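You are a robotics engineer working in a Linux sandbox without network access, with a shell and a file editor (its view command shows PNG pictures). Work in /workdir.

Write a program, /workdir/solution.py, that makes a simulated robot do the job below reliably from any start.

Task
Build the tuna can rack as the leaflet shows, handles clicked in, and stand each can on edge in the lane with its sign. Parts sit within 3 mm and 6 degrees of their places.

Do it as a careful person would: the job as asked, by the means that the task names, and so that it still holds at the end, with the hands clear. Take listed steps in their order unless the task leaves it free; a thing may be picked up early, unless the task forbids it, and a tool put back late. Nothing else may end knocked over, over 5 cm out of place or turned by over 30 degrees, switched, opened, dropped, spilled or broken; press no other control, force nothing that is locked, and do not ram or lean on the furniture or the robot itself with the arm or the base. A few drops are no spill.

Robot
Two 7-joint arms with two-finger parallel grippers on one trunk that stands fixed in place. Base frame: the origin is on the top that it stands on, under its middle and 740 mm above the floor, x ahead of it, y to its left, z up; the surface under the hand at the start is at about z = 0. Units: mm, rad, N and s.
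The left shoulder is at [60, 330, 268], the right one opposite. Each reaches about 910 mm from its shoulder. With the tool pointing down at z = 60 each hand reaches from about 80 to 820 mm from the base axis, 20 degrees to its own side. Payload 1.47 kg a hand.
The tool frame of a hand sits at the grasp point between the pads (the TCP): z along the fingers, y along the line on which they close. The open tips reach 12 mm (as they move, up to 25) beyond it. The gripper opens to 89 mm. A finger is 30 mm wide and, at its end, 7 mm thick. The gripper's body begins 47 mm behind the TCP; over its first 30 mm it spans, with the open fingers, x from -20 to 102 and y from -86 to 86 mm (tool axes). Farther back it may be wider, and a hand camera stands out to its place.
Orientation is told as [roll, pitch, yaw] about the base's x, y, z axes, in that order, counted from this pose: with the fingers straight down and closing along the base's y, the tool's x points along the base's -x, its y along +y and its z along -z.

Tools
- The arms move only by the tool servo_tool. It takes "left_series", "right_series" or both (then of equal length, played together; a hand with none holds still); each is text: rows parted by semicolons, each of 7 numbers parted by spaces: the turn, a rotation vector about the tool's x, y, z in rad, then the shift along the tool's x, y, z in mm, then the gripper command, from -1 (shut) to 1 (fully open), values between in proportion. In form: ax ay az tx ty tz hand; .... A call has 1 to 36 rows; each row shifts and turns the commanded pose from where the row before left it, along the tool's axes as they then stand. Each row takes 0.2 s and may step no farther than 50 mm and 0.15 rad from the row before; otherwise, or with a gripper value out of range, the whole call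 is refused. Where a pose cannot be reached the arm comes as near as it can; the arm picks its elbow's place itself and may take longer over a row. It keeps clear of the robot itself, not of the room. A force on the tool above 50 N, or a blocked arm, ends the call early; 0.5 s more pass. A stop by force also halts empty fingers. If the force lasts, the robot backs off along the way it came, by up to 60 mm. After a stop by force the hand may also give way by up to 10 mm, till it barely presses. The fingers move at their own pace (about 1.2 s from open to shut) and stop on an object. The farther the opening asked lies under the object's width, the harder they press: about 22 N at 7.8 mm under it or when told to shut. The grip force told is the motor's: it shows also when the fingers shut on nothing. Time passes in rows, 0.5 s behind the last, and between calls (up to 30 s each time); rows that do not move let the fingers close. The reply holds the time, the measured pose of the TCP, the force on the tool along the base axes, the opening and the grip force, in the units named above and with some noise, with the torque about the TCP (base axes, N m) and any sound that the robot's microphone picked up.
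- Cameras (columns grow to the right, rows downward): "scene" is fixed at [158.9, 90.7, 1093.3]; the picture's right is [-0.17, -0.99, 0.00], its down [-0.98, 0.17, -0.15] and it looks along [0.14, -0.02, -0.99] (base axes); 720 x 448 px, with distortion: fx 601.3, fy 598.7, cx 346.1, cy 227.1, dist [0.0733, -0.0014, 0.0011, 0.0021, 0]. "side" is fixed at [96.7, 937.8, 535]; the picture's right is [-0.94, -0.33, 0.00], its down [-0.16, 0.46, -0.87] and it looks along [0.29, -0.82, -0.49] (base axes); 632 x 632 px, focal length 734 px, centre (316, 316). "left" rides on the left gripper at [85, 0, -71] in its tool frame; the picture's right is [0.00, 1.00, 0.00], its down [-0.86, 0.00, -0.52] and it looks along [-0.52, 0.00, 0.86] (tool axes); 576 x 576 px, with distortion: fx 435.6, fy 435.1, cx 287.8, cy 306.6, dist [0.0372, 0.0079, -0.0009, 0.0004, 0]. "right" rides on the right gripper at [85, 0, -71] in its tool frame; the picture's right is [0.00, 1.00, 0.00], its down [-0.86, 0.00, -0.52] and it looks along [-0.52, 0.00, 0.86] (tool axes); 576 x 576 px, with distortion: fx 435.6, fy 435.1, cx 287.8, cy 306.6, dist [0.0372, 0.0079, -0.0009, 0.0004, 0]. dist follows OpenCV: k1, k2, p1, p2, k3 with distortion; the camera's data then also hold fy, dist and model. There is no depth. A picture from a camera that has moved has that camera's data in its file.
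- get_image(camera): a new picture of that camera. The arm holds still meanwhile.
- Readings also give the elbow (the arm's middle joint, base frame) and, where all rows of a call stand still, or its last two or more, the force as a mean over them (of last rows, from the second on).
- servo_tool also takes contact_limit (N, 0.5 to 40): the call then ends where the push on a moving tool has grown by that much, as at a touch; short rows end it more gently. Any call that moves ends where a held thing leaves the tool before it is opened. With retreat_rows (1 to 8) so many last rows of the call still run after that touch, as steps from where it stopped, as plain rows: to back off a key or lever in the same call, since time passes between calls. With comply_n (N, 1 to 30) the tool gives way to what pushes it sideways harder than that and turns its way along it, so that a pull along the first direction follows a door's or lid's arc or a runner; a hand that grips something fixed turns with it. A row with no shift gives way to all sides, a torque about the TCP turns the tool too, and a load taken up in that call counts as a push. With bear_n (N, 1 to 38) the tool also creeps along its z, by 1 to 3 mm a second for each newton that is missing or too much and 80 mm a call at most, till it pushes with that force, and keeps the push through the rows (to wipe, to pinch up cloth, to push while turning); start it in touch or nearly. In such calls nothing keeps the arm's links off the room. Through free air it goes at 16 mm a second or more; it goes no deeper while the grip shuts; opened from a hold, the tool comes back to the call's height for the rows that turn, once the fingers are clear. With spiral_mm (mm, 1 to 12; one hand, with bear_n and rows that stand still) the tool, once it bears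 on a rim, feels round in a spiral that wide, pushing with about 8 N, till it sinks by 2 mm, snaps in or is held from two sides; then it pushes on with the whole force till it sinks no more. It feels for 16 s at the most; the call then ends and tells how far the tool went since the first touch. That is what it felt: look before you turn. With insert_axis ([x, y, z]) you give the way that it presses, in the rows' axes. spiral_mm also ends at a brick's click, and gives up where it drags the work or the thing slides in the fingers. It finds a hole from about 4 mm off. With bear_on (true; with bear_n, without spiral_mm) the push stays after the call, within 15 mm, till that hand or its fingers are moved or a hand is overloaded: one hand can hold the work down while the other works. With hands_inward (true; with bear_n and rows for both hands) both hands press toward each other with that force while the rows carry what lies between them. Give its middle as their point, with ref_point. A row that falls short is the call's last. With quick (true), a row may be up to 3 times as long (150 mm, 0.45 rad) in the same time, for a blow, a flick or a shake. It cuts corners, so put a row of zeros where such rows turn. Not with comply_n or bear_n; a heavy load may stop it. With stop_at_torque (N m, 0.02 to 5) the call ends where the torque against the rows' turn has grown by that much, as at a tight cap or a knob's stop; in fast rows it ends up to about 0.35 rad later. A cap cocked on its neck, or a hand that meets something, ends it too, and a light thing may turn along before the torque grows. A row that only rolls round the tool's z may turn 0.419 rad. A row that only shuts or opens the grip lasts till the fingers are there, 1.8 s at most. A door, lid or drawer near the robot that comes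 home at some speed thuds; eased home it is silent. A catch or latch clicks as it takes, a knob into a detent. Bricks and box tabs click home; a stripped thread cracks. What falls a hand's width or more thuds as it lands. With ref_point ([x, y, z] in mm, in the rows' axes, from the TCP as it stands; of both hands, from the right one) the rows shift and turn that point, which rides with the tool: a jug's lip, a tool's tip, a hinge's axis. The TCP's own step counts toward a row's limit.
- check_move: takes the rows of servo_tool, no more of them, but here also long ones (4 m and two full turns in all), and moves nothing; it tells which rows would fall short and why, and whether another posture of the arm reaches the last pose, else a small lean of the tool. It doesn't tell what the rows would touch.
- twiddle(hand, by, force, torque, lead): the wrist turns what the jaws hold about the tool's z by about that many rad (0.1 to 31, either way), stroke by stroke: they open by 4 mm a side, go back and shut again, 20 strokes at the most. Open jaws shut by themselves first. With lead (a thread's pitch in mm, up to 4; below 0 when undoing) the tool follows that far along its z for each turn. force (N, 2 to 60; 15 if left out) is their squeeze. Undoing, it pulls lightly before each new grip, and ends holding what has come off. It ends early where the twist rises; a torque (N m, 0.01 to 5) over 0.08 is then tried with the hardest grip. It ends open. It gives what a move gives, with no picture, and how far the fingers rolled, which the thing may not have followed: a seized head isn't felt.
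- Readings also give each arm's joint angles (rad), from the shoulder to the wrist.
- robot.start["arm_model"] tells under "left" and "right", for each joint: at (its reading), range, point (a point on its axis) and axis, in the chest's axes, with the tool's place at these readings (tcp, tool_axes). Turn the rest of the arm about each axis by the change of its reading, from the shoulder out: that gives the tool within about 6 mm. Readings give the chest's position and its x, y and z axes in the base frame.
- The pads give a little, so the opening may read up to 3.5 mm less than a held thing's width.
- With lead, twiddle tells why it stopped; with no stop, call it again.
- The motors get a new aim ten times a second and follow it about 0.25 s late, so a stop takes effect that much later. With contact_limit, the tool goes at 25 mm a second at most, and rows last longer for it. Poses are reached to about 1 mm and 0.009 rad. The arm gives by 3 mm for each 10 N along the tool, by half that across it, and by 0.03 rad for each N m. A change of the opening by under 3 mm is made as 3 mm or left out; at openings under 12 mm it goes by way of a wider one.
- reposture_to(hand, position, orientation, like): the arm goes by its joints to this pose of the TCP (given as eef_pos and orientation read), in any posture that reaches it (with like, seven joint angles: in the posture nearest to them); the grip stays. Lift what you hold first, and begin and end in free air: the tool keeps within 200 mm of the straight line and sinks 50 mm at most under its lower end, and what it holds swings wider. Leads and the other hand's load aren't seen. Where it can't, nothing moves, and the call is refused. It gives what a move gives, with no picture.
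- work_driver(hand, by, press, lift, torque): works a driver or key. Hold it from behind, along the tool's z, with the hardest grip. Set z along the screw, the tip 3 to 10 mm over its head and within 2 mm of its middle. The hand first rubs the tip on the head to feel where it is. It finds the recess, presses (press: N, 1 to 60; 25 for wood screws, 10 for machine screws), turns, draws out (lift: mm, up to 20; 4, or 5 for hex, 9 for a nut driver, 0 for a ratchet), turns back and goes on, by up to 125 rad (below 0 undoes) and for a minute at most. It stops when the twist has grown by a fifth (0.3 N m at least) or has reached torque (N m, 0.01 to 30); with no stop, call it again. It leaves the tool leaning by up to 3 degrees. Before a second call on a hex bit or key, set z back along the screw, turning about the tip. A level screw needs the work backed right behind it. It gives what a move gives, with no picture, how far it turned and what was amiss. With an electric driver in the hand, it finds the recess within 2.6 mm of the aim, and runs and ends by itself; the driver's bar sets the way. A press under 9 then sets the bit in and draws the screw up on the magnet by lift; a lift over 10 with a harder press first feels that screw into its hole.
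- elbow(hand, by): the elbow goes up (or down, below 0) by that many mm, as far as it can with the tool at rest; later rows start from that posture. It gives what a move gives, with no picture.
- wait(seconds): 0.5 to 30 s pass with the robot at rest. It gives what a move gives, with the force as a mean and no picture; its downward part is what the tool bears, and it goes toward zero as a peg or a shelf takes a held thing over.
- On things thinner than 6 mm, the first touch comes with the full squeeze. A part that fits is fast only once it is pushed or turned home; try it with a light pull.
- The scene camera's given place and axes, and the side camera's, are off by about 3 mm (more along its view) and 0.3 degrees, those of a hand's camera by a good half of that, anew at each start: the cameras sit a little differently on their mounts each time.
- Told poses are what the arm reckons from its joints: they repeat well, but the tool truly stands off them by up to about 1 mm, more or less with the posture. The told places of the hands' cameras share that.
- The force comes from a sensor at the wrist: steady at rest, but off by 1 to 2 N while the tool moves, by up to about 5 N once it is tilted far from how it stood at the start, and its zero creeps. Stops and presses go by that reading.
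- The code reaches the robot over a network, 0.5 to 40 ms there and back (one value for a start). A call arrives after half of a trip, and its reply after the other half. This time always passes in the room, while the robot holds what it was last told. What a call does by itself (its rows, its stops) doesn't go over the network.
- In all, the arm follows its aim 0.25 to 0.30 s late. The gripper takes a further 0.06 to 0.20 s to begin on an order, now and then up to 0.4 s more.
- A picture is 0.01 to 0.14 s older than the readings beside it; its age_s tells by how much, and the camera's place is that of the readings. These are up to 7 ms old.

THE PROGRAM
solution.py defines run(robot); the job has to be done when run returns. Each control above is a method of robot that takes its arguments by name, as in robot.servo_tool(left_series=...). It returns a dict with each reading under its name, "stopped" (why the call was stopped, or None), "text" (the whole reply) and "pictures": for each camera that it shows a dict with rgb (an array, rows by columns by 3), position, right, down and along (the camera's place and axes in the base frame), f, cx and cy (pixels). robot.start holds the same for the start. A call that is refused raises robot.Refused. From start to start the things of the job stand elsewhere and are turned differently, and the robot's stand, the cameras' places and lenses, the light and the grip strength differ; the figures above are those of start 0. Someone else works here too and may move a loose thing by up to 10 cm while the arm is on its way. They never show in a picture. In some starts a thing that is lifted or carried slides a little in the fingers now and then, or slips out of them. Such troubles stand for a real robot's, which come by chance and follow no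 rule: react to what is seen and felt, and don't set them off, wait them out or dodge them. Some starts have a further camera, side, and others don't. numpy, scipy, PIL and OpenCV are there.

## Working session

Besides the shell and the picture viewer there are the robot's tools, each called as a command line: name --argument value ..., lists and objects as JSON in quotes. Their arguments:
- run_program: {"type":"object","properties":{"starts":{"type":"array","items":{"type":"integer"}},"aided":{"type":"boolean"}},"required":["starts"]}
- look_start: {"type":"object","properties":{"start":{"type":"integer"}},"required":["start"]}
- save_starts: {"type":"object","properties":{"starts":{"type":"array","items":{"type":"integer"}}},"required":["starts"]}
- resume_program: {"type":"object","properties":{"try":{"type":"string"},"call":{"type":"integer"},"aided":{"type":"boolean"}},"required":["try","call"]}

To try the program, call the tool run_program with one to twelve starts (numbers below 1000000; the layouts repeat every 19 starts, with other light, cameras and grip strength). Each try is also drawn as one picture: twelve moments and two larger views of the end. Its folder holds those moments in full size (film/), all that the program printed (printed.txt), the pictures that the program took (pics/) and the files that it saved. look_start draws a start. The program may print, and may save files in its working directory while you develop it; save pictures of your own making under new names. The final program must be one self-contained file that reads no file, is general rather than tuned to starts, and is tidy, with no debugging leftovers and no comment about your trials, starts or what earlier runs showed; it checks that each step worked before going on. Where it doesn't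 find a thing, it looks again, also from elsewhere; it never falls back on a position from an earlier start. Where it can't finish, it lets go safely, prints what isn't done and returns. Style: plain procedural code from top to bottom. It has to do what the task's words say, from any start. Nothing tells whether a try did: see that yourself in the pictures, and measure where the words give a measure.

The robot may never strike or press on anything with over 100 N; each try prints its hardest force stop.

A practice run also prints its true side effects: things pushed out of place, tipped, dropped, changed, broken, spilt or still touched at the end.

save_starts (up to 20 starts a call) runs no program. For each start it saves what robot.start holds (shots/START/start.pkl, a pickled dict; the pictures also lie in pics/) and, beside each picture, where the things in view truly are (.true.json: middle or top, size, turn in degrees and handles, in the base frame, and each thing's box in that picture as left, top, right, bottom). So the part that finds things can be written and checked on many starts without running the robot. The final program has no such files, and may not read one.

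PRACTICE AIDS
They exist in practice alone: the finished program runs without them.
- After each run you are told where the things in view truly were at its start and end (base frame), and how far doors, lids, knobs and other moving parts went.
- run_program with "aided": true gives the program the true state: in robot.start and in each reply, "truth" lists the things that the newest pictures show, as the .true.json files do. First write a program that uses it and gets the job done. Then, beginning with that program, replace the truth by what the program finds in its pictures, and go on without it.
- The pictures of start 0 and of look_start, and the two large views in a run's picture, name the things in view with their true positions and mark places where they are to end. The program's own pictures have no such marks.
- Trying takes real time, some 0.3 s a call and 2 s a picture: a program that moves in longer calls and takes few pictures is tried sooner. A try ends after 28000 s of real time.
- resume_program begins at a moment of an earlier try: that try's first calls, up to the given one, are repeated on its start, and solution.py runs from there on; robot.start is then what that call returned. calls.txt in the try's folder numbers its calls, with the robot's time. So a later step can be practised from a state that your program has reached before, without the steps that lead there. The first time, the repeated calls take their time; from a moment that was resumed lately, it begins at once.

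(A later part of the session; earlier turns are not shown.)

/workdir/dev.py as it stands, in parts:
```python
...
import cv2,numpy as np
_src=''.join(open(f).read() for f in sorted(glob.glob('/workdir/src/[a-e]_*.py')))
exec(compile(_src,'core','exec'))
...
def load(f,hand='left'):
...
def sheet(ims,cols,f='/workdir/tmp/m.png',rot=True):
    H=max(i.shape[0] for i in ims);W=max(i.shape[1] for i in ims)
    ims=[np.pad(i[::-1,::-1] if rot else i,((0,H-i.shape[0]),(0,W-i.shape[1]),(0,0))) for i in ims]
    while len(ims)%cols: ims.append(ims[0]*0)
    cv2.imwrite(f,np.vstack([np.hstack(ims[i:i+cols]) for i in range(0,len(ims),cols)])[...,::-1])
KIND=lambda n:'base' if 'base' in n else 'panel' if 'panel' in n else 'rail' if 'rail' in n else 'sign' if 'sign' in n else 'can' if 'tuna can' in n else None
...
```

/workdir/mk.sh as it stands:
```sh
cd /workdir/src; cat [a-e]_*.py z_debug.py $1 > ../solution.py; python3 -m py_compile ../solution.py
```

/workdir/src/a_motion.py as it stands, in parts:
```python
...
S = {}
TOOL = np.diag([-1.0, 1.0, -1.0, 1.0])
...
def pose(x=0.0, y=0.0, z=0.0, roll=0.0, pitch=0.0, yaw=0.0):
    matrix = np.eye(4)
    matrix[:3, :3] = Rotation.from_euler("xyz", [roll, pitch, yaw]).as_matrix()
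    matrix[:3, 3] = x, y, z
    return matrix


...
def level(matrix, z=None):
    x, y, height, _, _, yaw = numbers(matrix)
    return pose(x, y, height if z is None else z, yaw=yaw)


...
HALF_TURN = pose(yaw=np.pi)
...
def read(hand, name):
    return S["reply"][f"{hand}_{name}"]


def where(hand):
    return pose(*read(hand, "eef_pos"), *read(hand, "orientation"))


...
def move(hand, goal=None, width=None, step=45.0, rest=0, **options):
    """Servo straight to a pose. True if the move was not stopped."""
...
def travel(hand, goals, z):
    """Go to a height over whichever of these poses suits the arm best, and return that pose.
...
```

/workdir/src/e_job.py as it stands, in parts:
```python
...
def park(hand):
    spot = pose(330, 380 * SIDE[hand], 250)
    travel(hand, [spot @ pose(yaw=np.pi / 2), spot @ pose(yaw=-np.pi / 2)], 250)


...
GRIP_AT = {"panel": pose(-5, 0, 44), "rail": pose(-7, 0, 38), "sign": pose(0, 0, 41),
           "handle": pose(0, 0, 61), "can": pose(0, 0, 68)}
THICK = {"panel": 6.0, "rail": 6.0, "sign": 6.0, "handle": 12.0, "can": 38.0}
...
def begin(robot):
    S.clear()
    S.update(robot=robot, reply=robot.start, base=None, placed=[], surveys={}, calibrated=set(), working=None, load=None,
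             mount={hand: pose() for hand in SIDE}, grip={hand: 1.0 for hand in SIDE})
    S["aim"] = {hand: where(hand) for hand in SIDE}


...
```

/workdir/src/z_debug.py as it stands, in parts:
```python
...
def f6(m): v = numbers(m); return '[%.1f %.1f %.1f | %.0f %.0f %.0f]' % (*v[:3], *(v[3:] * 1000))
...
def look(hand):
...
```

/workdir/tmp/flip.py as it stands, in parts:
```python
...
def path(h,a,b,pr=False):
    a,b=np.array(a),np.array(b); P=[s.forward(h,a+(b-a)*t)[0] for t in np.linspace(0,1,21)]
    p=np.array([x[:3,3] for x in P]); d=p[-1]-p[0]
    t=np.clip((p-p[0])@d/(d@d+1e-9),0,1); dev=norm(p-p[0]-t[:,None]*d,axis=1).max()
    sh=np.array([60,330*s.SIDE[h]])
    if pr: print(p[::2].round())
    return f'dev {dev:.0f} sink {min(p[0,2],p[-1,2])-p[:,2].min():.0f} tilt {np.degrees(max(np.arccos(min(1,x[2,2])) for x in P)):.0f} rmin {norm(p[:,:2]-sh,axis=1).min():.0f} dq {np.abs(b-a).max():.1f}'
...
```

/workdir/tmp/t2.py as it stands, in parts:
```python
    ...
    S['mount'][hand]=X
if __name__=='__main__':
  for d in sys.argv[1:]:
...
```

run_program --starts '[44,38,40,41,47,50,53,20]' --aided true

```text
start 44: the program ran to its end; ended at 241 s after 166 calls; force stops 0; side effects: none; picture: runs/021_start44/film.png
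truly, at the start (base frame, mm): can rack base middle [312.0, 84.0, 7.0], turned -5.0 degrees; lane panel middle [365.0, 500.0, 30.0], turned -2.0 degrees; lane panel middle [364.0, 455.0, 30.0], turned -2.0 degrees; lane panel middle [362.0, 411.0, 30.0], turned -2.0 degrees; lane panel middle [361.0, 366.0, 30.0], turned -2.0 degrees; cross rail middle [238.0, 424.0, 27.0], turned -92.0 degrees; cross rail middle [193.0, 426.0, 27.0], turned -92.0 degrees; brine sign middle [217.0, -202.0, 28.0], turned -91.0 degrees; brine tuna can middle [407.0, -289.0, 43.0], turned 179.0 degrees; brine tuna can middle [319.0, -118.0, 43.0], turned 179.0 degrees; oil sign middle [216.0, -287.0, 28.0], turned -91.0 degrees; oil tuna can middle [409.0, -119.0, 43.0], turned 179.0 degrees; oil tuna can middle [318.0, -203.0, 43.0], turned 179.0 degrees; chilli sign middle [218.0, -117.0, 28.0], turned -91.0 degrees; chilli tuna can middle [408.0, -204.0, 43.0], turned 179.0 degrees; chilli tuna can middle [317.0, -288.0, 43.0], turned 179.0 degrees
truly, at the end (base frame, mm): can rack base middle [312.0, 84.0, 7.0], turned -5.0 degrees; lane panel middle [365.0, 500.0, 30.0], turned -2.0 degrees; lane panel middle [364.0, 455.0, 30.0], turned -2.0 degrees; lane panel middle [314.0, 118.0, 34.0], turned -18.0 degrees; lane panel middle [361.0, 366.0, 30.0], turned -2.0 degrees; cross rail middle [238.0, 424.0, 27.0], turned -92.0 degrees; cross rail middle [213.0, 376.0, 27.0], turned -94.0 degrees; brine sign middle [275.0, -45.0, 22.0], turned -95.0 degrees; brine tuna can middle [407.0, -289.0, 43.0], turned 179.0 degrees; brine tuna can middle [319.0, -118.0, 43.0], turned 179.0 degrees; oil sign middle [216.0, -287.0, 28.0], turned -91.0 degrees; oil tuna can middle [409.0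, -119.0, 43.0], turned 179.0 degrees; oil tuna can middle [318.0, -203.0, 43.0], turned 179.0 degrees; chilli sign middle [218.0, -117.0, 28.0], turned -91.0 degrees; chilli tuna can middle [408.0, -204.0, 43.0], turned 179.0 degrees; chilli tuna can middle [313.0, 47.0, 47.0], turned 149.0 degrees

start 38: the program ran to its end; ended at 232 s after 166 calls; force stops 0; side effects: none; picture: runs/021_start38/film.png
truly, at the start (base frame, mm): can rack base middle [302.0, 104.0, 7.0], turned -19.0 degrees; lane panel middle [415.0, 510.0, 30.0], turned 0.0 degrees; lane panel middle [415.0, 465.0, 30.0], turned 0.0 degrees; lane panel middle [415.0, 420.0, 30.0], turned 0.0 degrees; lane panel middle [415.0, 375.0, 30.0], turned 0.0 degrees; cross rail middle [290.0, 430.0, 27.0], turned -90.0 degrees; cross rail middle [245.0, 430.0, 27.0], turned -90.0 degrees; brine sign middle [265.0, -200.0, 28.0], turned -90.0 degrees; brine tuna can middle [456.0, -285.0, 43.0], turned 180.0 degrees; brine tuna can middle [366.0, -115.0, 43.0], turned -180.0 degrees; oil sign middle [265.0, -285.0, 28.0], turned -90.0 degrees; oil tuna can middle [456.0, -115.0, 43.0], turned 180.0 degrees; oil tuna can middle [366.0, -200.0, 43.0], turned -180.0 degrees; chilli sign middle [265.0, -115.0, 28.0], turned -90.0 degrees; chilli tuna can middle [456.0, -200.0, 43.0], turned 180.0 degrees; chilli tuna can middle [366.0, -285.0, 43.0], turned -180.0 degrees
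truly, at the end (base frame, mm): can rack base middle [302.0, 104.0, 7.0], turned -19.0 degrees; lane panel middle [415.0, 510.0, 30.0], turned 0.0 degrees; lane panel middle [415.0, 465.0, 30.0], turned 0.0 degrees; lane panel middle [415.0, 420.0, 30.0], turned 0.0 degrees; lane panel middle [397.0, 338.0, 13.0], turned -2.0 degrees; cross rail middle [290.0, 430.0, 27.0], turned -90.0 degrees; cross rail middle [245.0, 429.0, 27.0], turned -90.0 degrees; brine sign middle [265.0, -200.0, 28.0], turned -90.0 degrees; brine tuna can middle [456.0, -285.0, 43.0], turned -180.0 degrees; brine tuna can middle [366.0, -115.0, 43.0], turned -180.0 degrees; oil sign middle [265.0, -285.0, 28.0], turned -90.0 degrees; oil tuna can middle [456.0, -115.0, 43.0], turned -180.0 degrees; oil tuna can middle [366.0, -200.0, 43.0], turned -180.0 degrees; chilli sign middle [265.0, -115.0, 28.0], turned -90.0 degrees; chilli tuna can middle [454.0, -202.0, 43.0], turned 0.0 degrees; chilli tuna can middle [366.0, -285.0, 43.0], turned -180.0 degrees

start 40: the program ran to its end; ended at 240 s after 166 calls; force stops 0; side effects: none; picture: runs/021_start40/film.png
truly, at the start (base frame, mm): can rack base middle [246.0, 87.0, 7.0], turned -86.0 degrees; lane panel middle [365.0, 510.0, 30.0], turned 0.0 degrees; lane panel middle [365.0, 465.0, 30.0], turned 0.0 degrees; lane panel middle [365.0, 420.0, 30.0], turned 0.0 degrees; lane panel middle [365.0, 375.0, 30.0], turned 0.0 degrees; cross rail middle [240.0, 430.0, 27.0], turned -90.0 degrees; cross rail middle [195.0, 430.0, 27.0], turned -90.0 degrees; brine sign middle [215.0, -200.0, 28.0], turned -90.0 degrees; brine tuna can middle [406.0, -285.0, 43.0], turned -180.0 degrees; brine tuna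 can middle [316.0, -115.0, 43.0], turned -180.0 degrees; oil sign middle [215.0, -285.0, 28.0], turned -90.0 degrees; oil tuna can middle [406.0, -115.0, 43.0], turned -180.0 degrees; oil tuna can middle [316.0, -200.0, 43.0], turned -180.0 degrees; chilli sign middle [215.0, -115.0, 28.0], turned -90.0 degrees; chilli tuna can middle [406.0, -200.0, 43.0], turned -180.0 degrees; chilli tuna can middle [316.0, -285.0, 43.0], turned -180.0 degrees
truly, at the end (base frame, mm): can rack base middle [246.0, 87.0, 7.0], turned -86.0 degrees; lane panel middle [365.0, 510.0, 30.0], turned 0.0 degrees; lane panel middle [365.0, 465.0, 30.0], turned 0.0 degrees; lane panel middle [365.0, 437.0, 25.0], turned 0.0 degrees; lane panel middle [365.0, 375.0, 30.0], turned 0.0 degrees; cross rail middle [240.0, 430.0, 27.0], turned -90.0 degrees; cross rail middle [238.0, 128.0, 31.0], turned -86.0 degrees; brine sign middle [215.0, -200.0, 28.0], turned -91.0 degrees; brine tuna can middle [406.0, -285.0, 43.0], turned -180.0 degrees; brine tuna can middle [316.0, -115.0, 43.0], turned -180.0 degrees; oil sign middle [215.0, -285.0, 28.0], turned -90.0 degrees; oil tuna can middle [406.0, -115.0, 43.0], turned -180.0 degrees; oil tuna can middle [316.0, -200.0, 43.0], turned -180.0 degrees; chilli sign middle [215.0, -115.0, 28.0], turned -90.0 degrees; chilli tuna can middle [406.0, -200.0, 43.0], turned -180.0 degrees; chilli tuna can middle [316.0, -284.0, 43.0], turned -180.0 degrees

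start 41: the program ran to its end; ended at 237 s after 166 calls; force stops 0; side effects: none; picture: runs/021_start41/film.png
truly, at the start (base frame, mm): can rack base middle [286.0, 47.0, 7.0], turned -86.0 degrees; lane panel middle [416.0, 458.0, 30.0], turned 2.0 degrees; lane panel middle [417.0, 413.0, 30.0], turned 2.0 degrees; lane panel middle [418.0, 368.0, 30.0], turned 2.0 degrees; lane panel middle [419.0, 323.0, 30.0], turned 2.0 degrees; cross rail middle [293.0, 374.0, 27.0], turned -88.0 degrees; cross rail middle [248.0, 373.0, 27.0], turned -88.0 degrees; brine sign middle [265.0, -250.0, 28.0], turned -90.0 degrees; brine tuna can middle [456.0, -335.0, 43.0], turned -180.0 degrees; brine tuna can middle [366.0, -165.0, 43.0], turned -180.0 degrees; oil sign middle [265.0, -335.0, 28.0], turned -90.0 degrees; oil tuna can middle [456.0, -165.0, 43.0], turned -180.0 degrees; oil tuna can middle [366.0, -250.0, 43.0], turned -180.0 degrees; chilli sign middle [265.0, -165.0, 28.0], turned -90.0 degrees; chilli tuna can middle [456.0, -250.0, 43.0], turned -180.0 degrees; chilli tuna can middle [366.0, -335.0, 43.0], turned -180.0 degrees
truly, at the end (base frame, mm): can rack base middle [286.0, 46.0, 7.0], turned -86.0 degrees; lane panel middle [415.0, 458.0, 30.0], turned 2.0 degrees; lane panel middle [416.0, 413.0, 30.0], turned 2.0 degrees; lane panel middle [399.0, 288.0, 13.0], turned 3.0 degrees; lane panel middle [419.0, 322.0, 30.0], turned 2.0 degrees; cross rail middle [293.0, 374.0, 27.0], turned -88.0 degrees; cross rail middle [248.0, 373.0, 27.0], turned -88.0 degrees; brine sign middle [265.0, -249.0, 28.0], turned -90.0 degrees; brine tuna can middle [456.0, -335.0, 43.0], turned -180.0 degrees; brine tuna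 can middle [366.0, -165.0, 43.0], turned -180.0 degrees; oil sign middle [265.0, -335.0, 28.0], turned -90.0 degrees; oil tuna can middle [456.0, -165.0, 43.0], turned -180.0 degrees; oil tuna can middle [366.0, -250.0, 43.0], turned -180.0 degrees; chilli sign middle [265.0, -165.0, 28.0], turned -90.0 degrees; chilli tuna can middle [431.0, -209.0, 43.0], turned 179.0 degrees; chilli tuna can middle [366.0, -335.0, 43.0], turned -180.0 degrees

start 47: the program ran to its end; ended at 241 s after 166 calls; force stops 0; side effects: cr can chilli1 on the floor; picture: runs/021_start47/film.png
truly, at the start (base frame, mm): can rack base middle [335.0, 152.0, 7.0], turned -90.0 degrees; lane panel middle [415.0, 560.0, 30.0], turned 0.0 degrees; lane panel middle [415.0, 515.0, 30.0], turned 0.0 degrees; lane panel middle [415.0, 470.0, 30.0], turned 0.0 degrees; lane panel middle [415.0, 425.0, 30.0], turned 0.0 degrees; cross rail middle [290.0, 480.0, 27.0], turned -90.0 degrees; cross rail middle [245.0, 480.0, 27.0], turned -90.0 degrees; brine sign middle [252.0, -135.0, 28.0], turned -94.0 degrees; brine tuna can middle [437.0, -231.0, 43.0], turned 176.0 degrees; brine tuna can middle [358.0, -56.0, 43.0], turned 176.0 degrees; oil sign middle [247.0, -219.0, 28.0], turned -94.0 degrees; oil tuna can middle [448.0, -61.0, 43.0], turned 176.0 degrees; oil tuna can middle [353.0, -141.0, 43.0], turned 176.0 degrees; chilli sign middle [257.0, -50.0, 28.0], turned -94.0 degrees; chilli tuna can middle [442.0, -146.0, 43.0], turned 176.0 degrees; chilli tuna can middle [347.0, -226.0, 43.0], turned 176.0 degrees
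truly, at the end (base frame, mm): can rack base middle [335.0, 152.0, 7.0], turned -90.0 degrees; lane panel middle [413.0, 561.0, 30.0], turned 0.0 degrees; lane panel middle [414.0, 516.0, 30.0], turned 0.0 degrees; lane panel middle [415.0, 471.0, 30.0], turned 0.0 degrees; lane panel middle [415.0, 426.0, 30.0], turned 0.0 degrees; cross rail middle [289.0, 480.0, 27.0], turned -90.0 degrees; cross rail middle [326.0, 179.0, 31.0], turned -75.0 degrees; brine sign middle [227.0, -183.0, 13.0], turned -36.0 degrees; brine tuna can middle [437.0, -231.0, 43.0], turned 176.0 degrees; brine tuna can middle [358.0, -56.0, 43.0], turned 176.0 degrees; oil sign middle [246.0, -219.0, 28.0], turned -94.0 degrees; oil tuna can middle [447.0, -61.0, 43.0], turned 176.0 degrees; oil tuna can middle [352.0, -141.0, 43.0], turned 176.0 degrees; chilli sign middle [257.0, -50.0, 28.0], turned -94.0 degrees; chilli tuna can middle [442.0, -146.0, 43.0], turned 176.0 degrees; chilli tuna can middle [-1244.0, -465.0, -707.0], turned -167.0 degrees

start 50: the program ran to its end; ended at 238 s after 168 calls; force stops 0; side effects: none; picture: runs/021_start50/film.png
truly, at the start (base frame, mm): can rack base middle [295.0, 150.0, 7.0], turned -88.0 degrees; lane panel middle [365.0, 560.0, 30.0], turned 0.0 degrees; lane panel middle [365.0, 515.0, 30.0], turned 0.0 degrees; lane panel middle [365.0, 470.0, 30.0], turned 0.0 degrees; lane panel middle [365.0, 425.0, 30.0], turned 0.0 degrees; cross rail middle [240.0, 480.0, 27.0], turned -90.0 degrees; cross rail middle [195.0, 480.0, 27.0], turned -90.0 degrees; brine sign middle [215.0, -150.0, 28.0], turned -90.0 degrees; brine tuna can middle [406.0, -235.0, 43.0], turned 180.0 degrees; brine tuna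 can middle [316.0, -65.0, 43.0], turned -180.0 degrees; oil sign middle [215.0, -235.0, 28.0], turned -90.0 degrees; oil tuna can middle [406.0, -65.0, 43.0], turned 180.0 degrees; oil tuna can middle [316.0, -150.0, 43.0], turned -180.0 degrees; chilli sign middle [215.0, -65.0, 28.0], turned -90.0 degrees; chilli tuna can middle [406.0, -150.0, 43.0], turned 180.0 degrees; chilli tuna can middle [316.0, -235.0, 43.0], turned -180.0 degrees
truly, at the end (base frame, mm): can rack base middle [295.0, 150.0, 7.0], turned -88.0 degrees; lane panel middle [365.0, 560.0, 30.0], turned 0.0 degrees; lane panel middle [365.0, 515.0, 30.0], turned 0.0 degrees; lane panel middle [365.0, 470.0, 30.0], turned 0.0 degrees; lane panel middle [354.0, 385.0, 30.0], turned 0.0 degrees; cross rail middle [241.0, 480.0, 27.0], turned -90.0 degrees; cross rail middle [220.0, 430.0, 19.0], turned -91.0 degrees; brine sign middle [215.0, -147.0, 28.0], turned -90.0 degrees; brine tuna can middle [406.0, -235.0, 43.0], turned -180.0 degrees; brine tuna can middle [316.0, -65.0, 43.0], turned -180.0 degrees; oil sign middle [215.0, -235.0, 28.0], turned -90.0 degrees; oil tuna can middle [406.0, -65.0, 43.0], turned -180.0 degrees; oil tuna can middle [316.0, -150.0, 43.0], turned -180.0 degrees; chilli sign middle [215.0, -65.0, 28.0], turned -90.0 degrees; chilli tuna can middle [406.0, -150.0, 43.0], turned -180.0 degrees; chilli tuna can middle [314.0, -234.0, 43.0], turned 0.0 degrees

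start 53: the program ran to its end; ended at 243 s after 185 calls; force stops 0; side effects: none; picture: runs/021_start53/film.png
truly, at the start (base frame, mm): can rack base middle [289.0, 88.0, 7.0], turned -94.0 degrees; lane panel middle [356.0, 500.0, 30.0], turned 1.0 degrees; lane panel middle [357.0, 455.0, 30.0], turned 1.0 degrees; lane panel middle [357.0, 410.0, 30.0], turned 1.0 degrees; lane panel middle [358.0, 365.0, 30.0], turned 1.0 degrees; cross rail middle [232.0, 419.0, 27.0], turned -89.0 degrees; cross rail middle [187.0, 418.0, 27.0], turned -89.0 degrees; brine sign middle [211.0, -201.0, 28.0], turned -91.0 degrees; brine tuna can middle [401.0, -287.0, 43.0], turned 179.0 degrees; brine tuna can middle [313.0, -116.0, 43.0], turned 179.0 degrees; oil sign middle [210.0, -286.0, 28.0], turned -91.0 degrees; oil tuna can middle [403.0, -117.0, 43.0], turned 179.0 degrees; oil tuna can middle [312.0, -201.0, 43.0], turned 179.0 degrees; chilli sign middle [212.0, -116.0, 28.0], turned -91.0 degrees; chilli tuna can middle [402.0, -202.0, 43.0], turned 179.0 degrees; chilli tuna can middle [311.0, -286.0, 43.0], turned 179.0 degrees
truly, at the end (base frame, mm): can rack base middle [289.0, 88.0, 7.0], turned -94.0 degrees; lane panel middle [356.0, 500.0, 30.0], turned 1.0 degrees; lane panel middle [357.0, 455.0, 30.0], turned 1.0 degrees; lane panel middle [357.0, 410.0, 30.0], turned 1.0 degrees; lane panel middle [364.0, 371.0, 30.0], turned 22.0 degrees; cross rail middle [232.0, 419.0, 27.0], turned -89.0 degrees; cross rail middle [187.0, 418.0, 27.0], turned -89.0 degrees; brine sign middle [211.0, -200.0, 28.0], turned -91.0 degrees; brine tuna can middle [401.0, -287.0, 43.0], turned 179.0 degrees; brine tuna can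 middle [313.0, -116.0, 43.0], turned 179.0 degrees; oil sign middle [206.0, -285.0, 32.0], turned -91.0 degrees; oil tuna can middle [403.0, -117.0, 43.0], turned 179.0 degrees; oil tuna can middle [312.0, -201.0, 43.0], turned 179.0 degrees; chilli sign middle [212.0, -116.0, 28.0], turned -91.0 degrees; chilli tuna can middle [402.0, -202.0, 43.0], turned 179.0 degrees; chilli tuna can middle [265.0, -285.0, 43.0], turned -1.0 degrees

start 20: the program ran to its end; ended at 241 s after 167 calls; force stops 0; side effects: none; picture: runs/021_start20/film.png
truly, at the start (base frame, mm): can rack base middle [288.0, 117.0, 7.0], turned -90.0 degrees; lane panel middle [365.0, 510.0, 30.0], turned 0.0 degrees; lane panel middle [365.0, 465.0, 30.0], turned 0.0 degrees; lane panel middle [365.0, 420.0, 30.0], turned 0.0 degrees; lane panel middle [365.0, 375.0, 30.0], turned 0.0 degrees; cross rail middle [240.0, 430.0, 27.0], turned -90.0 degrees; cross rail middle [195.0, 430.0, 27.0], turned -90.0 degrees; brine sign middle [215.0, -200.0, 28.0], turned -90.0 degrees; brine tuna can middle [406.0, -285.0, 43.0], turned 180.0 degrees; brine tuna can middle [316.0, -115.0, 43.0], turned -180.0 degrees; oil sign middle [215.0, -285.0, 28.0], turned -90.0 degrees; oil tuna can middle [406.0, -115.0, 43.0], turned 180.0 degrees; oil tuna can middle [316.0, -200.0, 43.0], turned -180.0 degrees; chilli sign middle [215.0, -115.0, 28.0], turned -90.0 degrees; chilli tuna can middle [406.0, -200.0, 43.0], turned 180.0 degrees; chilli tuna can middle [316.0, -285.0, 43.0], turned -180.0 degrees
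truly, at the end (base frame, mm): can rack base middle [288.0, 117.0, 7.0], turned -90.0 degrees; lane panel middle [365.0, 510.0, 30.0], turned 0.0 degrees; lane panel middle [365.0, 465.0, 30.0], turned 0.0 degrees; lane panel middle [365.0, 420.0, 30.0], turned 0.0 degrees; lane panel middle [332.0, 281.0, 25.0], turned 0.0 degrees; cross rail middle [240.0, 430.0, 27.0], turned -90.0 degrees; cross rail middle [211.0, 305.0, 22.0], turned -90.0 degrees; brine sign middle [215.0, -200.0, 28.0], turned -89.0 degrees; brine tuna can middle [406.0, -285.0, 43.0], turned -180.0 degrees; brine tuna can middle [316.0, -115.0, 43.0], turned -180.0 degrees; oil sign middle [215.0, -285.0, 28.0], turned -90.0 degrees; oil tuna can middle [406.0, -115.0, 43.0], turned -180.0 degrees; oil tuna can middle [316.0, -200.0, 43.0], turned -180.0 degrees; chilli sign middle [215.0, -115.0, 28.0], turned -90.0 degrees; chilli tuna can middle [406.0, -200.0, 43.0], turned -180.0 degrees; chilli tuna can middle [315.0, -276.0, 43.0], turned 178.0 degrees
```

```bash
cd /workdir; cat > tmp/drops.py <<'E'
import sys; sys.path.insert(0,'/workdir')
from dev import *
def cases(pat='/workdir/runs/021_start*'):
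    for d in sorted(glob.glob(pat)):
        fs=[f[:-4] for f in sorted(glob.glob(d+'/v*.pkl'))]
        for kind in ('panel','rail','handle','sign','can'):
            g=[f for f in fs if pickle.load(open(f+'.pkl','rb'))['tag']=='drop '+kind]
            if g: yield d[-2:],kind,g
if __name__=='__main__':
    ims=[]
    for s,kind,g in cases():
        v=load(g[1]); tr={ (t['name'],tuple(t['centre']),t['yaw'],t['tilt']) for f in g for t in pickle.load(open(f+'.pkl','rb'))['truth'] if KIND(t['name'])==kind and t['tilt']>2 and (kind!='can' or 'chilli' in t['name'])}
        if kind!='can' and tr: print(s,kind,tr)
        if kind in('panel','rail','handle'):
            im=v['rgb'][::-1,::-1][130:500,60:516].copy(); cv2.putText(im,s+kind,(5,20),0,.7,(255,0,0),2); ims.append(cv2.resize(im,None,fx=.6,fy=.6,interpolation=cv2.INTER_AREA))
    sheet(ims,6,rot=False)
E
python3 tmp/drops.py; grep -h 'sight rail' runs/021*/log.txt | cut -c1-150 | head -8; grep -h mount runs/021_start44/log.txt
```

```text
20 rail {('cross rail', (211.0, 305.0, 22.0), -90.0, 90)}
38 panel {('lane panel', (397.0, 338.0, 13.0), -2.0, 90)}
40 panel {('lane panel', (365.0, 437.0, 25.0), 0.0, 93)}
41 panel {('lane panel', (400.0, 288.0, 13.0), 3.0, 90), ('lane panel', (419.0, 324.0, 30.0), 2.0, 6)}
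44 sign {('brine sign', (275.0, -45.0, 22.0), -94.0, 70)}
50 rail {('cross rail', (241.0, 480.0, 27.0), -90.0, 5), ('cross rail', (220.0, 430.0, 19.0), -91.0, 65)}
  sight rail [194.6 429.7 9.8 | -0 -0 1568] moved [-0.3 -0.2 -0.2 | -0 -0 -1] share 0.74 truth-est 0.3 -0.4 0.2 yaw 0.2 tilt 0
  sight rail [195.1 430.1 9.8 | -0 0 1568] moved [0.4 -0.5 -0.2 | -0 0 -0] share 0.55 truth-est -0.1 0.1 0.2 yaw 0.2 tilt 0
  sight rail [244.2 429.0 9.8 | 1 0 1570] moved [-0.3 0.6 -0.2 | 1 0 0] share 0.69 truth-est 1.0 -0.8 0.2 yaw 0.0 tilt 0
  sight rail [244.9 428.7 10.0 | -0 -0 -1573] moved [0.3 0.6 -0.0 | -0 -0 -1] share 0.55 truth-est -1.3 0.1 0.0 yaw 0.1 tilt 0
  sight rail [195.7 428.3 9.5 | -1 -0 1573] moved [0.2 -0.9 -0.5 | -1 -0 2] share 0.78 truth-est 1.7 0.7 0.5 yaw -0.1 tilt 0
  sight rail [195.7 428.5 9.5 | -0 1 1570] moved [0.1 -0.0 -0.5 | -0 1 -3] share 0.60 truth-est 1.5 0.7 0.5 yaw 0.1 tilt 0
  sight rail [291.7 373.8 10.2 | -0 -0 1596] moved [-0.3 -0.3 0.2 | -0 -0 0] share 0.68 truth-est 0.2 -1.3 -0.2 yaw 0.6 tilt 0
  sight rail [291.8 373.4 10.0 | 0 -0 -1546] moved [0.4 0.1 0.0 | 0 -0 -1] share 0.67 truth-est -0.6 1.2 -0.0 yaw 0.6 tilt 0
  mount [-2.2 0.6 -3.4 | 0 -1 0] base [311.2 82.7 13.9 | -1 -0 -86] misfit 0.35
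  mount [0.4 1.8 -5.8 | -2 2 1] base [312.4 83.5 13.8 | -0 -0 -84] misfit 0.29
```

View /workdir/tmp/m.png

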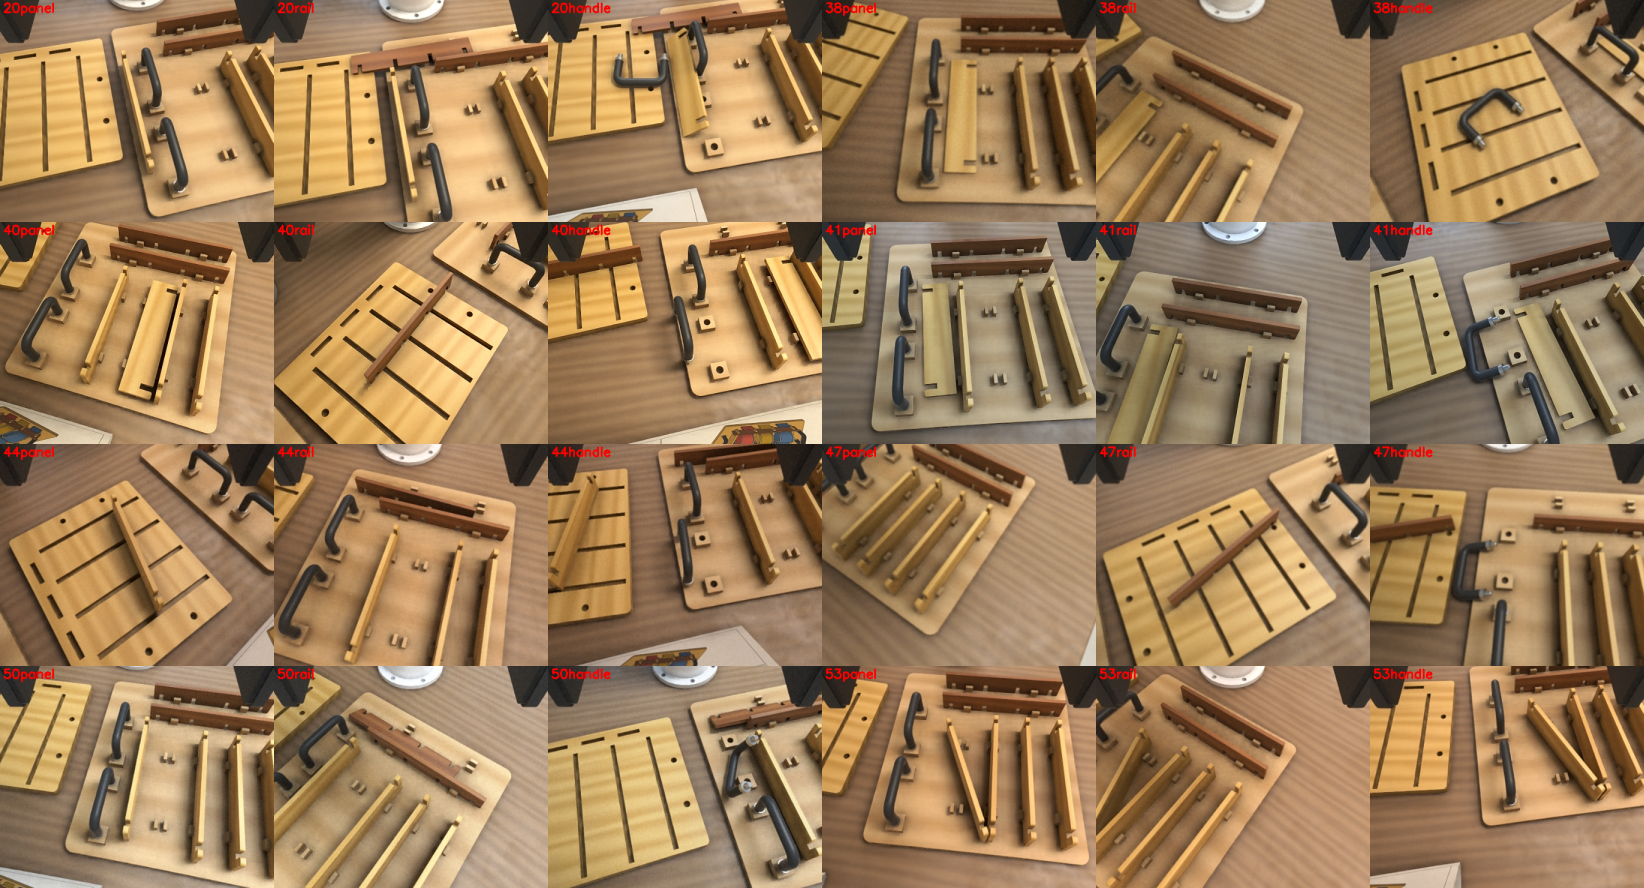

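```bash
cd /workdir; cat > src/ex10.py <<'E'

def rows_to(hand, goal, width):
    change = inv(S['aim'][hand]) @ goal; turn = Rotation.from_matrix(change[:3, :3]).as_rotvec(); n = 30; flip = np.diag(TOOL)[:3]
    rows = [np.r_[flip * turn, flip * Rotation.from_rotvec(-turn * i / n).apply(change[:3, 3])] / n for i in range(n)]
    return "; ".join(" ".join(f"{v:.6f}" for v in [*r, width / 44.5 - 1]) for r in rows)
def run(robot):
    begin(robot)
    q = np.pi / 2
    A, B = 'left', 'right'
    park(B)
    at = pose(340, 20, 190)
    for name, kind, gA, wA, tests in (
        ('plate cam-x', 'panel', pose(-55, 21.5, 20, roll=-q), 40, ((5, np.pi), (-10, np.pi), (5, 0))),
        ('plate cam+x', 'panel', pose(-55, 21.5, 20, roll=-q) @ HALF_TURN, 40, ((5, np.pi),)),
        ('sign', 'sign', pose(0, 21.5, 12, roll=-q) @ pose(yaw=q), 34, ((0, 0),)),
        ('handle', 'handle', pose(35, 19, 22, roll=-q) @ pose(yaw=q), 12, ((0, 0), (0, np.pi))),
        ('can', 'can', pose(0, 15, 30, roll=-q) @ pose(yaw=q), 66, ((0, 0),))):
        flat = at @ pose(roll=q) @ gA
        travel(A, [flat], flat[2, 3]); move(A, width=wA)
        j0 = read(A, 'joint angles')
        ok = move(A, at @ gA, rest=2)
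        print(name, 'A', ok, f6(inv(at @ gA) @ where(A)), j0[6], read(A, 'joint angles'), read(A, 'elbow'), S['reply']['stopped'])
        for x, yaw in tests:
            g = at @ pose(x, yaw=yaw) @ GRIP_AT[kind]
            travel(B, [g], 330); move(B, width=THICK[kind] + 18)
            ok = move(B, g, contact_limit=4)
            print('   B', x, yaw, ok, f6(inv(g) @ where(B)), S['reply']['stopped'], S['reply']['text'].split('chest axes')[1][70:400])
            if x == tests[0][0] and yaw == tests[0][1]: S['robot'].get_image(camera='scene'); look(B)
            move(B, level(g, 330))
        park(B); move(A, flat)
E
sh mk.sh ex10.py
```

```text
(no output)
```

run_program --starts '[20]' --aided true

```text
start 20: the program ran to its end; ended at 160 s after 87 calls; force stops 0; side effects: none; picture: runs/022_start20/film.png
truly, at the start (base frame, mm): can rack base middle [288.0, 117.0, 7.0], turned -90.0 degrees; lane panel middle [365.0, 510.0, 30.0], turned 0.0 degrees; lane panel middle [365.0, 465.0, 30.0], turned 0.0 degrees; lane panel middle [365.0, 420.0, 30.0], turned 0.0 degrees; lane panel middle [365.0, 375.0, 30.0], turned 0.0 degrees; cross rail middle [240.0, 430.0, 27.0], turned -90.0 degrees; cross rail middle [195.0, 430.0, 27.0], turned -90.0 degrees; brine sign middle [215.0, -200.0, 28.0], turned -90.0 degrees; brine tuna can middle [406.0, -285.0, 43.0], turned 180.0 degrees; brine tuna can middle [316.0, -115.0, 43.0], turned -180.0 degrees; oil sign middle [215.0, -285.0, 28.0], turned -90.0 degrees; oil tuna can middle [406.0, -115.0, 43.0], turned 180.0 degrees; oil tuna can middle [316.0, -200.0, 43.0], turned -180.0 degrees; chilli sign middle [215.0, -115.0, 28.0], turned -90.0 degrees; chilli tuna can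 middle [406.0, -200.0, 43.0], turned 180.0 degrees; chilli tuna can middle [316.0, -285.0, 43.0], turned -180.0 degrees
truly, at the end (base frame, mm): can rack base middle [288.0, 117.0, 7.0], turned -90.0 degrees; lane panel middle [365.0, 510.0, 30.0], turned 0.0 degrees; lane panel middle [365.0, 465.0, 30.0], turned 0.0 degrees; lane panel middle [365.0, 420.0, 30.0], turned 0.0 degrees; lane panel middle [365.0, 375.0, 30.0], turned 0.0 degrees; cross rail middle [240.0, 430.0, 27.0], turned -90.0 degrees; cross rail middle [195.0, 430.0, 27.0], turned -90.0 degrees; brine sign middle [215.0, -200.0, 28.0], turned -90.0 degrees; brine tuna can middle [406.0, -285.0, 43.0], turned 180.0 degrees; brine tuna can middle [316.0, -115.0, 43.0], turned -180.0 degrees; oil sign middle [215.0, -285.0, 28.0], turned -90.0 degrees; oil tuna can middle [406.0, -115.0, 43.0], turned 180.0 degrees; oil tuna can middle [316.0, -200.0, 43.0], turned -180.0 degrees; chilli sign middle [215.0, -115.0, 28.0], turned -90.0 degrees; chilli tuna can middle [406.0, -200.0, 43.0], turned 180.0 degrees; chilli tuna can middle [316.0, -285.0, 43.0], turned -180.0 degrees
plate cam-x A True [0.0 -0.5 -0.1 | 5 0 -2] -2.173 [1.562, -1.607, -1.97, 3.049, -0.464, 0.094, -3.081] [105.9, 622.0, 236.9] None
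   B 5 3.141592653589793 True [-0.4 0.1 0.2 | 0 -2 4] None 
   B -10 3.141592653589793 True [-0.2 -0.3 -0.2 | 0 -2 4] None 
   B 5 0 True [0.3 -0.1 -0.4 | 0 -2 0] None 
plate cam+x A True [0.3 0.5 0.0 | -1 0 0] 0.976 [1.606, -1.436, -1.539, 3.0, 0.918, 0.168, -0.876] [122.0, 617.9, 309.1] None
   B 5 3.141592653589793 True [-0.1 0.2 -0.3 | 3 -4 4] None 
sign A True [-0.3 -0.3 0.2 | -4 -2 -1] -0.707 [1.358, 0.003, -1.192, 2.751, 1.726, 1.506, -2.758] [111.8, 321.0, 560.8] None
   B 0 0 True [-0.2 0.0 -0.1 | -2 -2 0] None 
handle A True [-0.3 0.0 0.8 | -0 0 -0] -0.761 [0.843, 0.073, -0.695, 2.644, 1.728, 1.548, -2.697] [126.0, 306.0, 557.1] None
   B 0 0 True [0.1 -0.2 0.0 | 0 -2 0] None 
   B 0 3.141592653589793 True [-0.5 -0.1 -0.1 | -3 -4 0] None 
can A True [0.8 -0.5 0.2 | -5 2 -3] -0.686 [1.34, -0.145, -1.143, 2.754, 1.703, 1.367, -2.724] [102.1, 360.9, 561.0] None
   B 0 0 True [-0.1 -0.3 -0.1 | -0 -4 3] None
```

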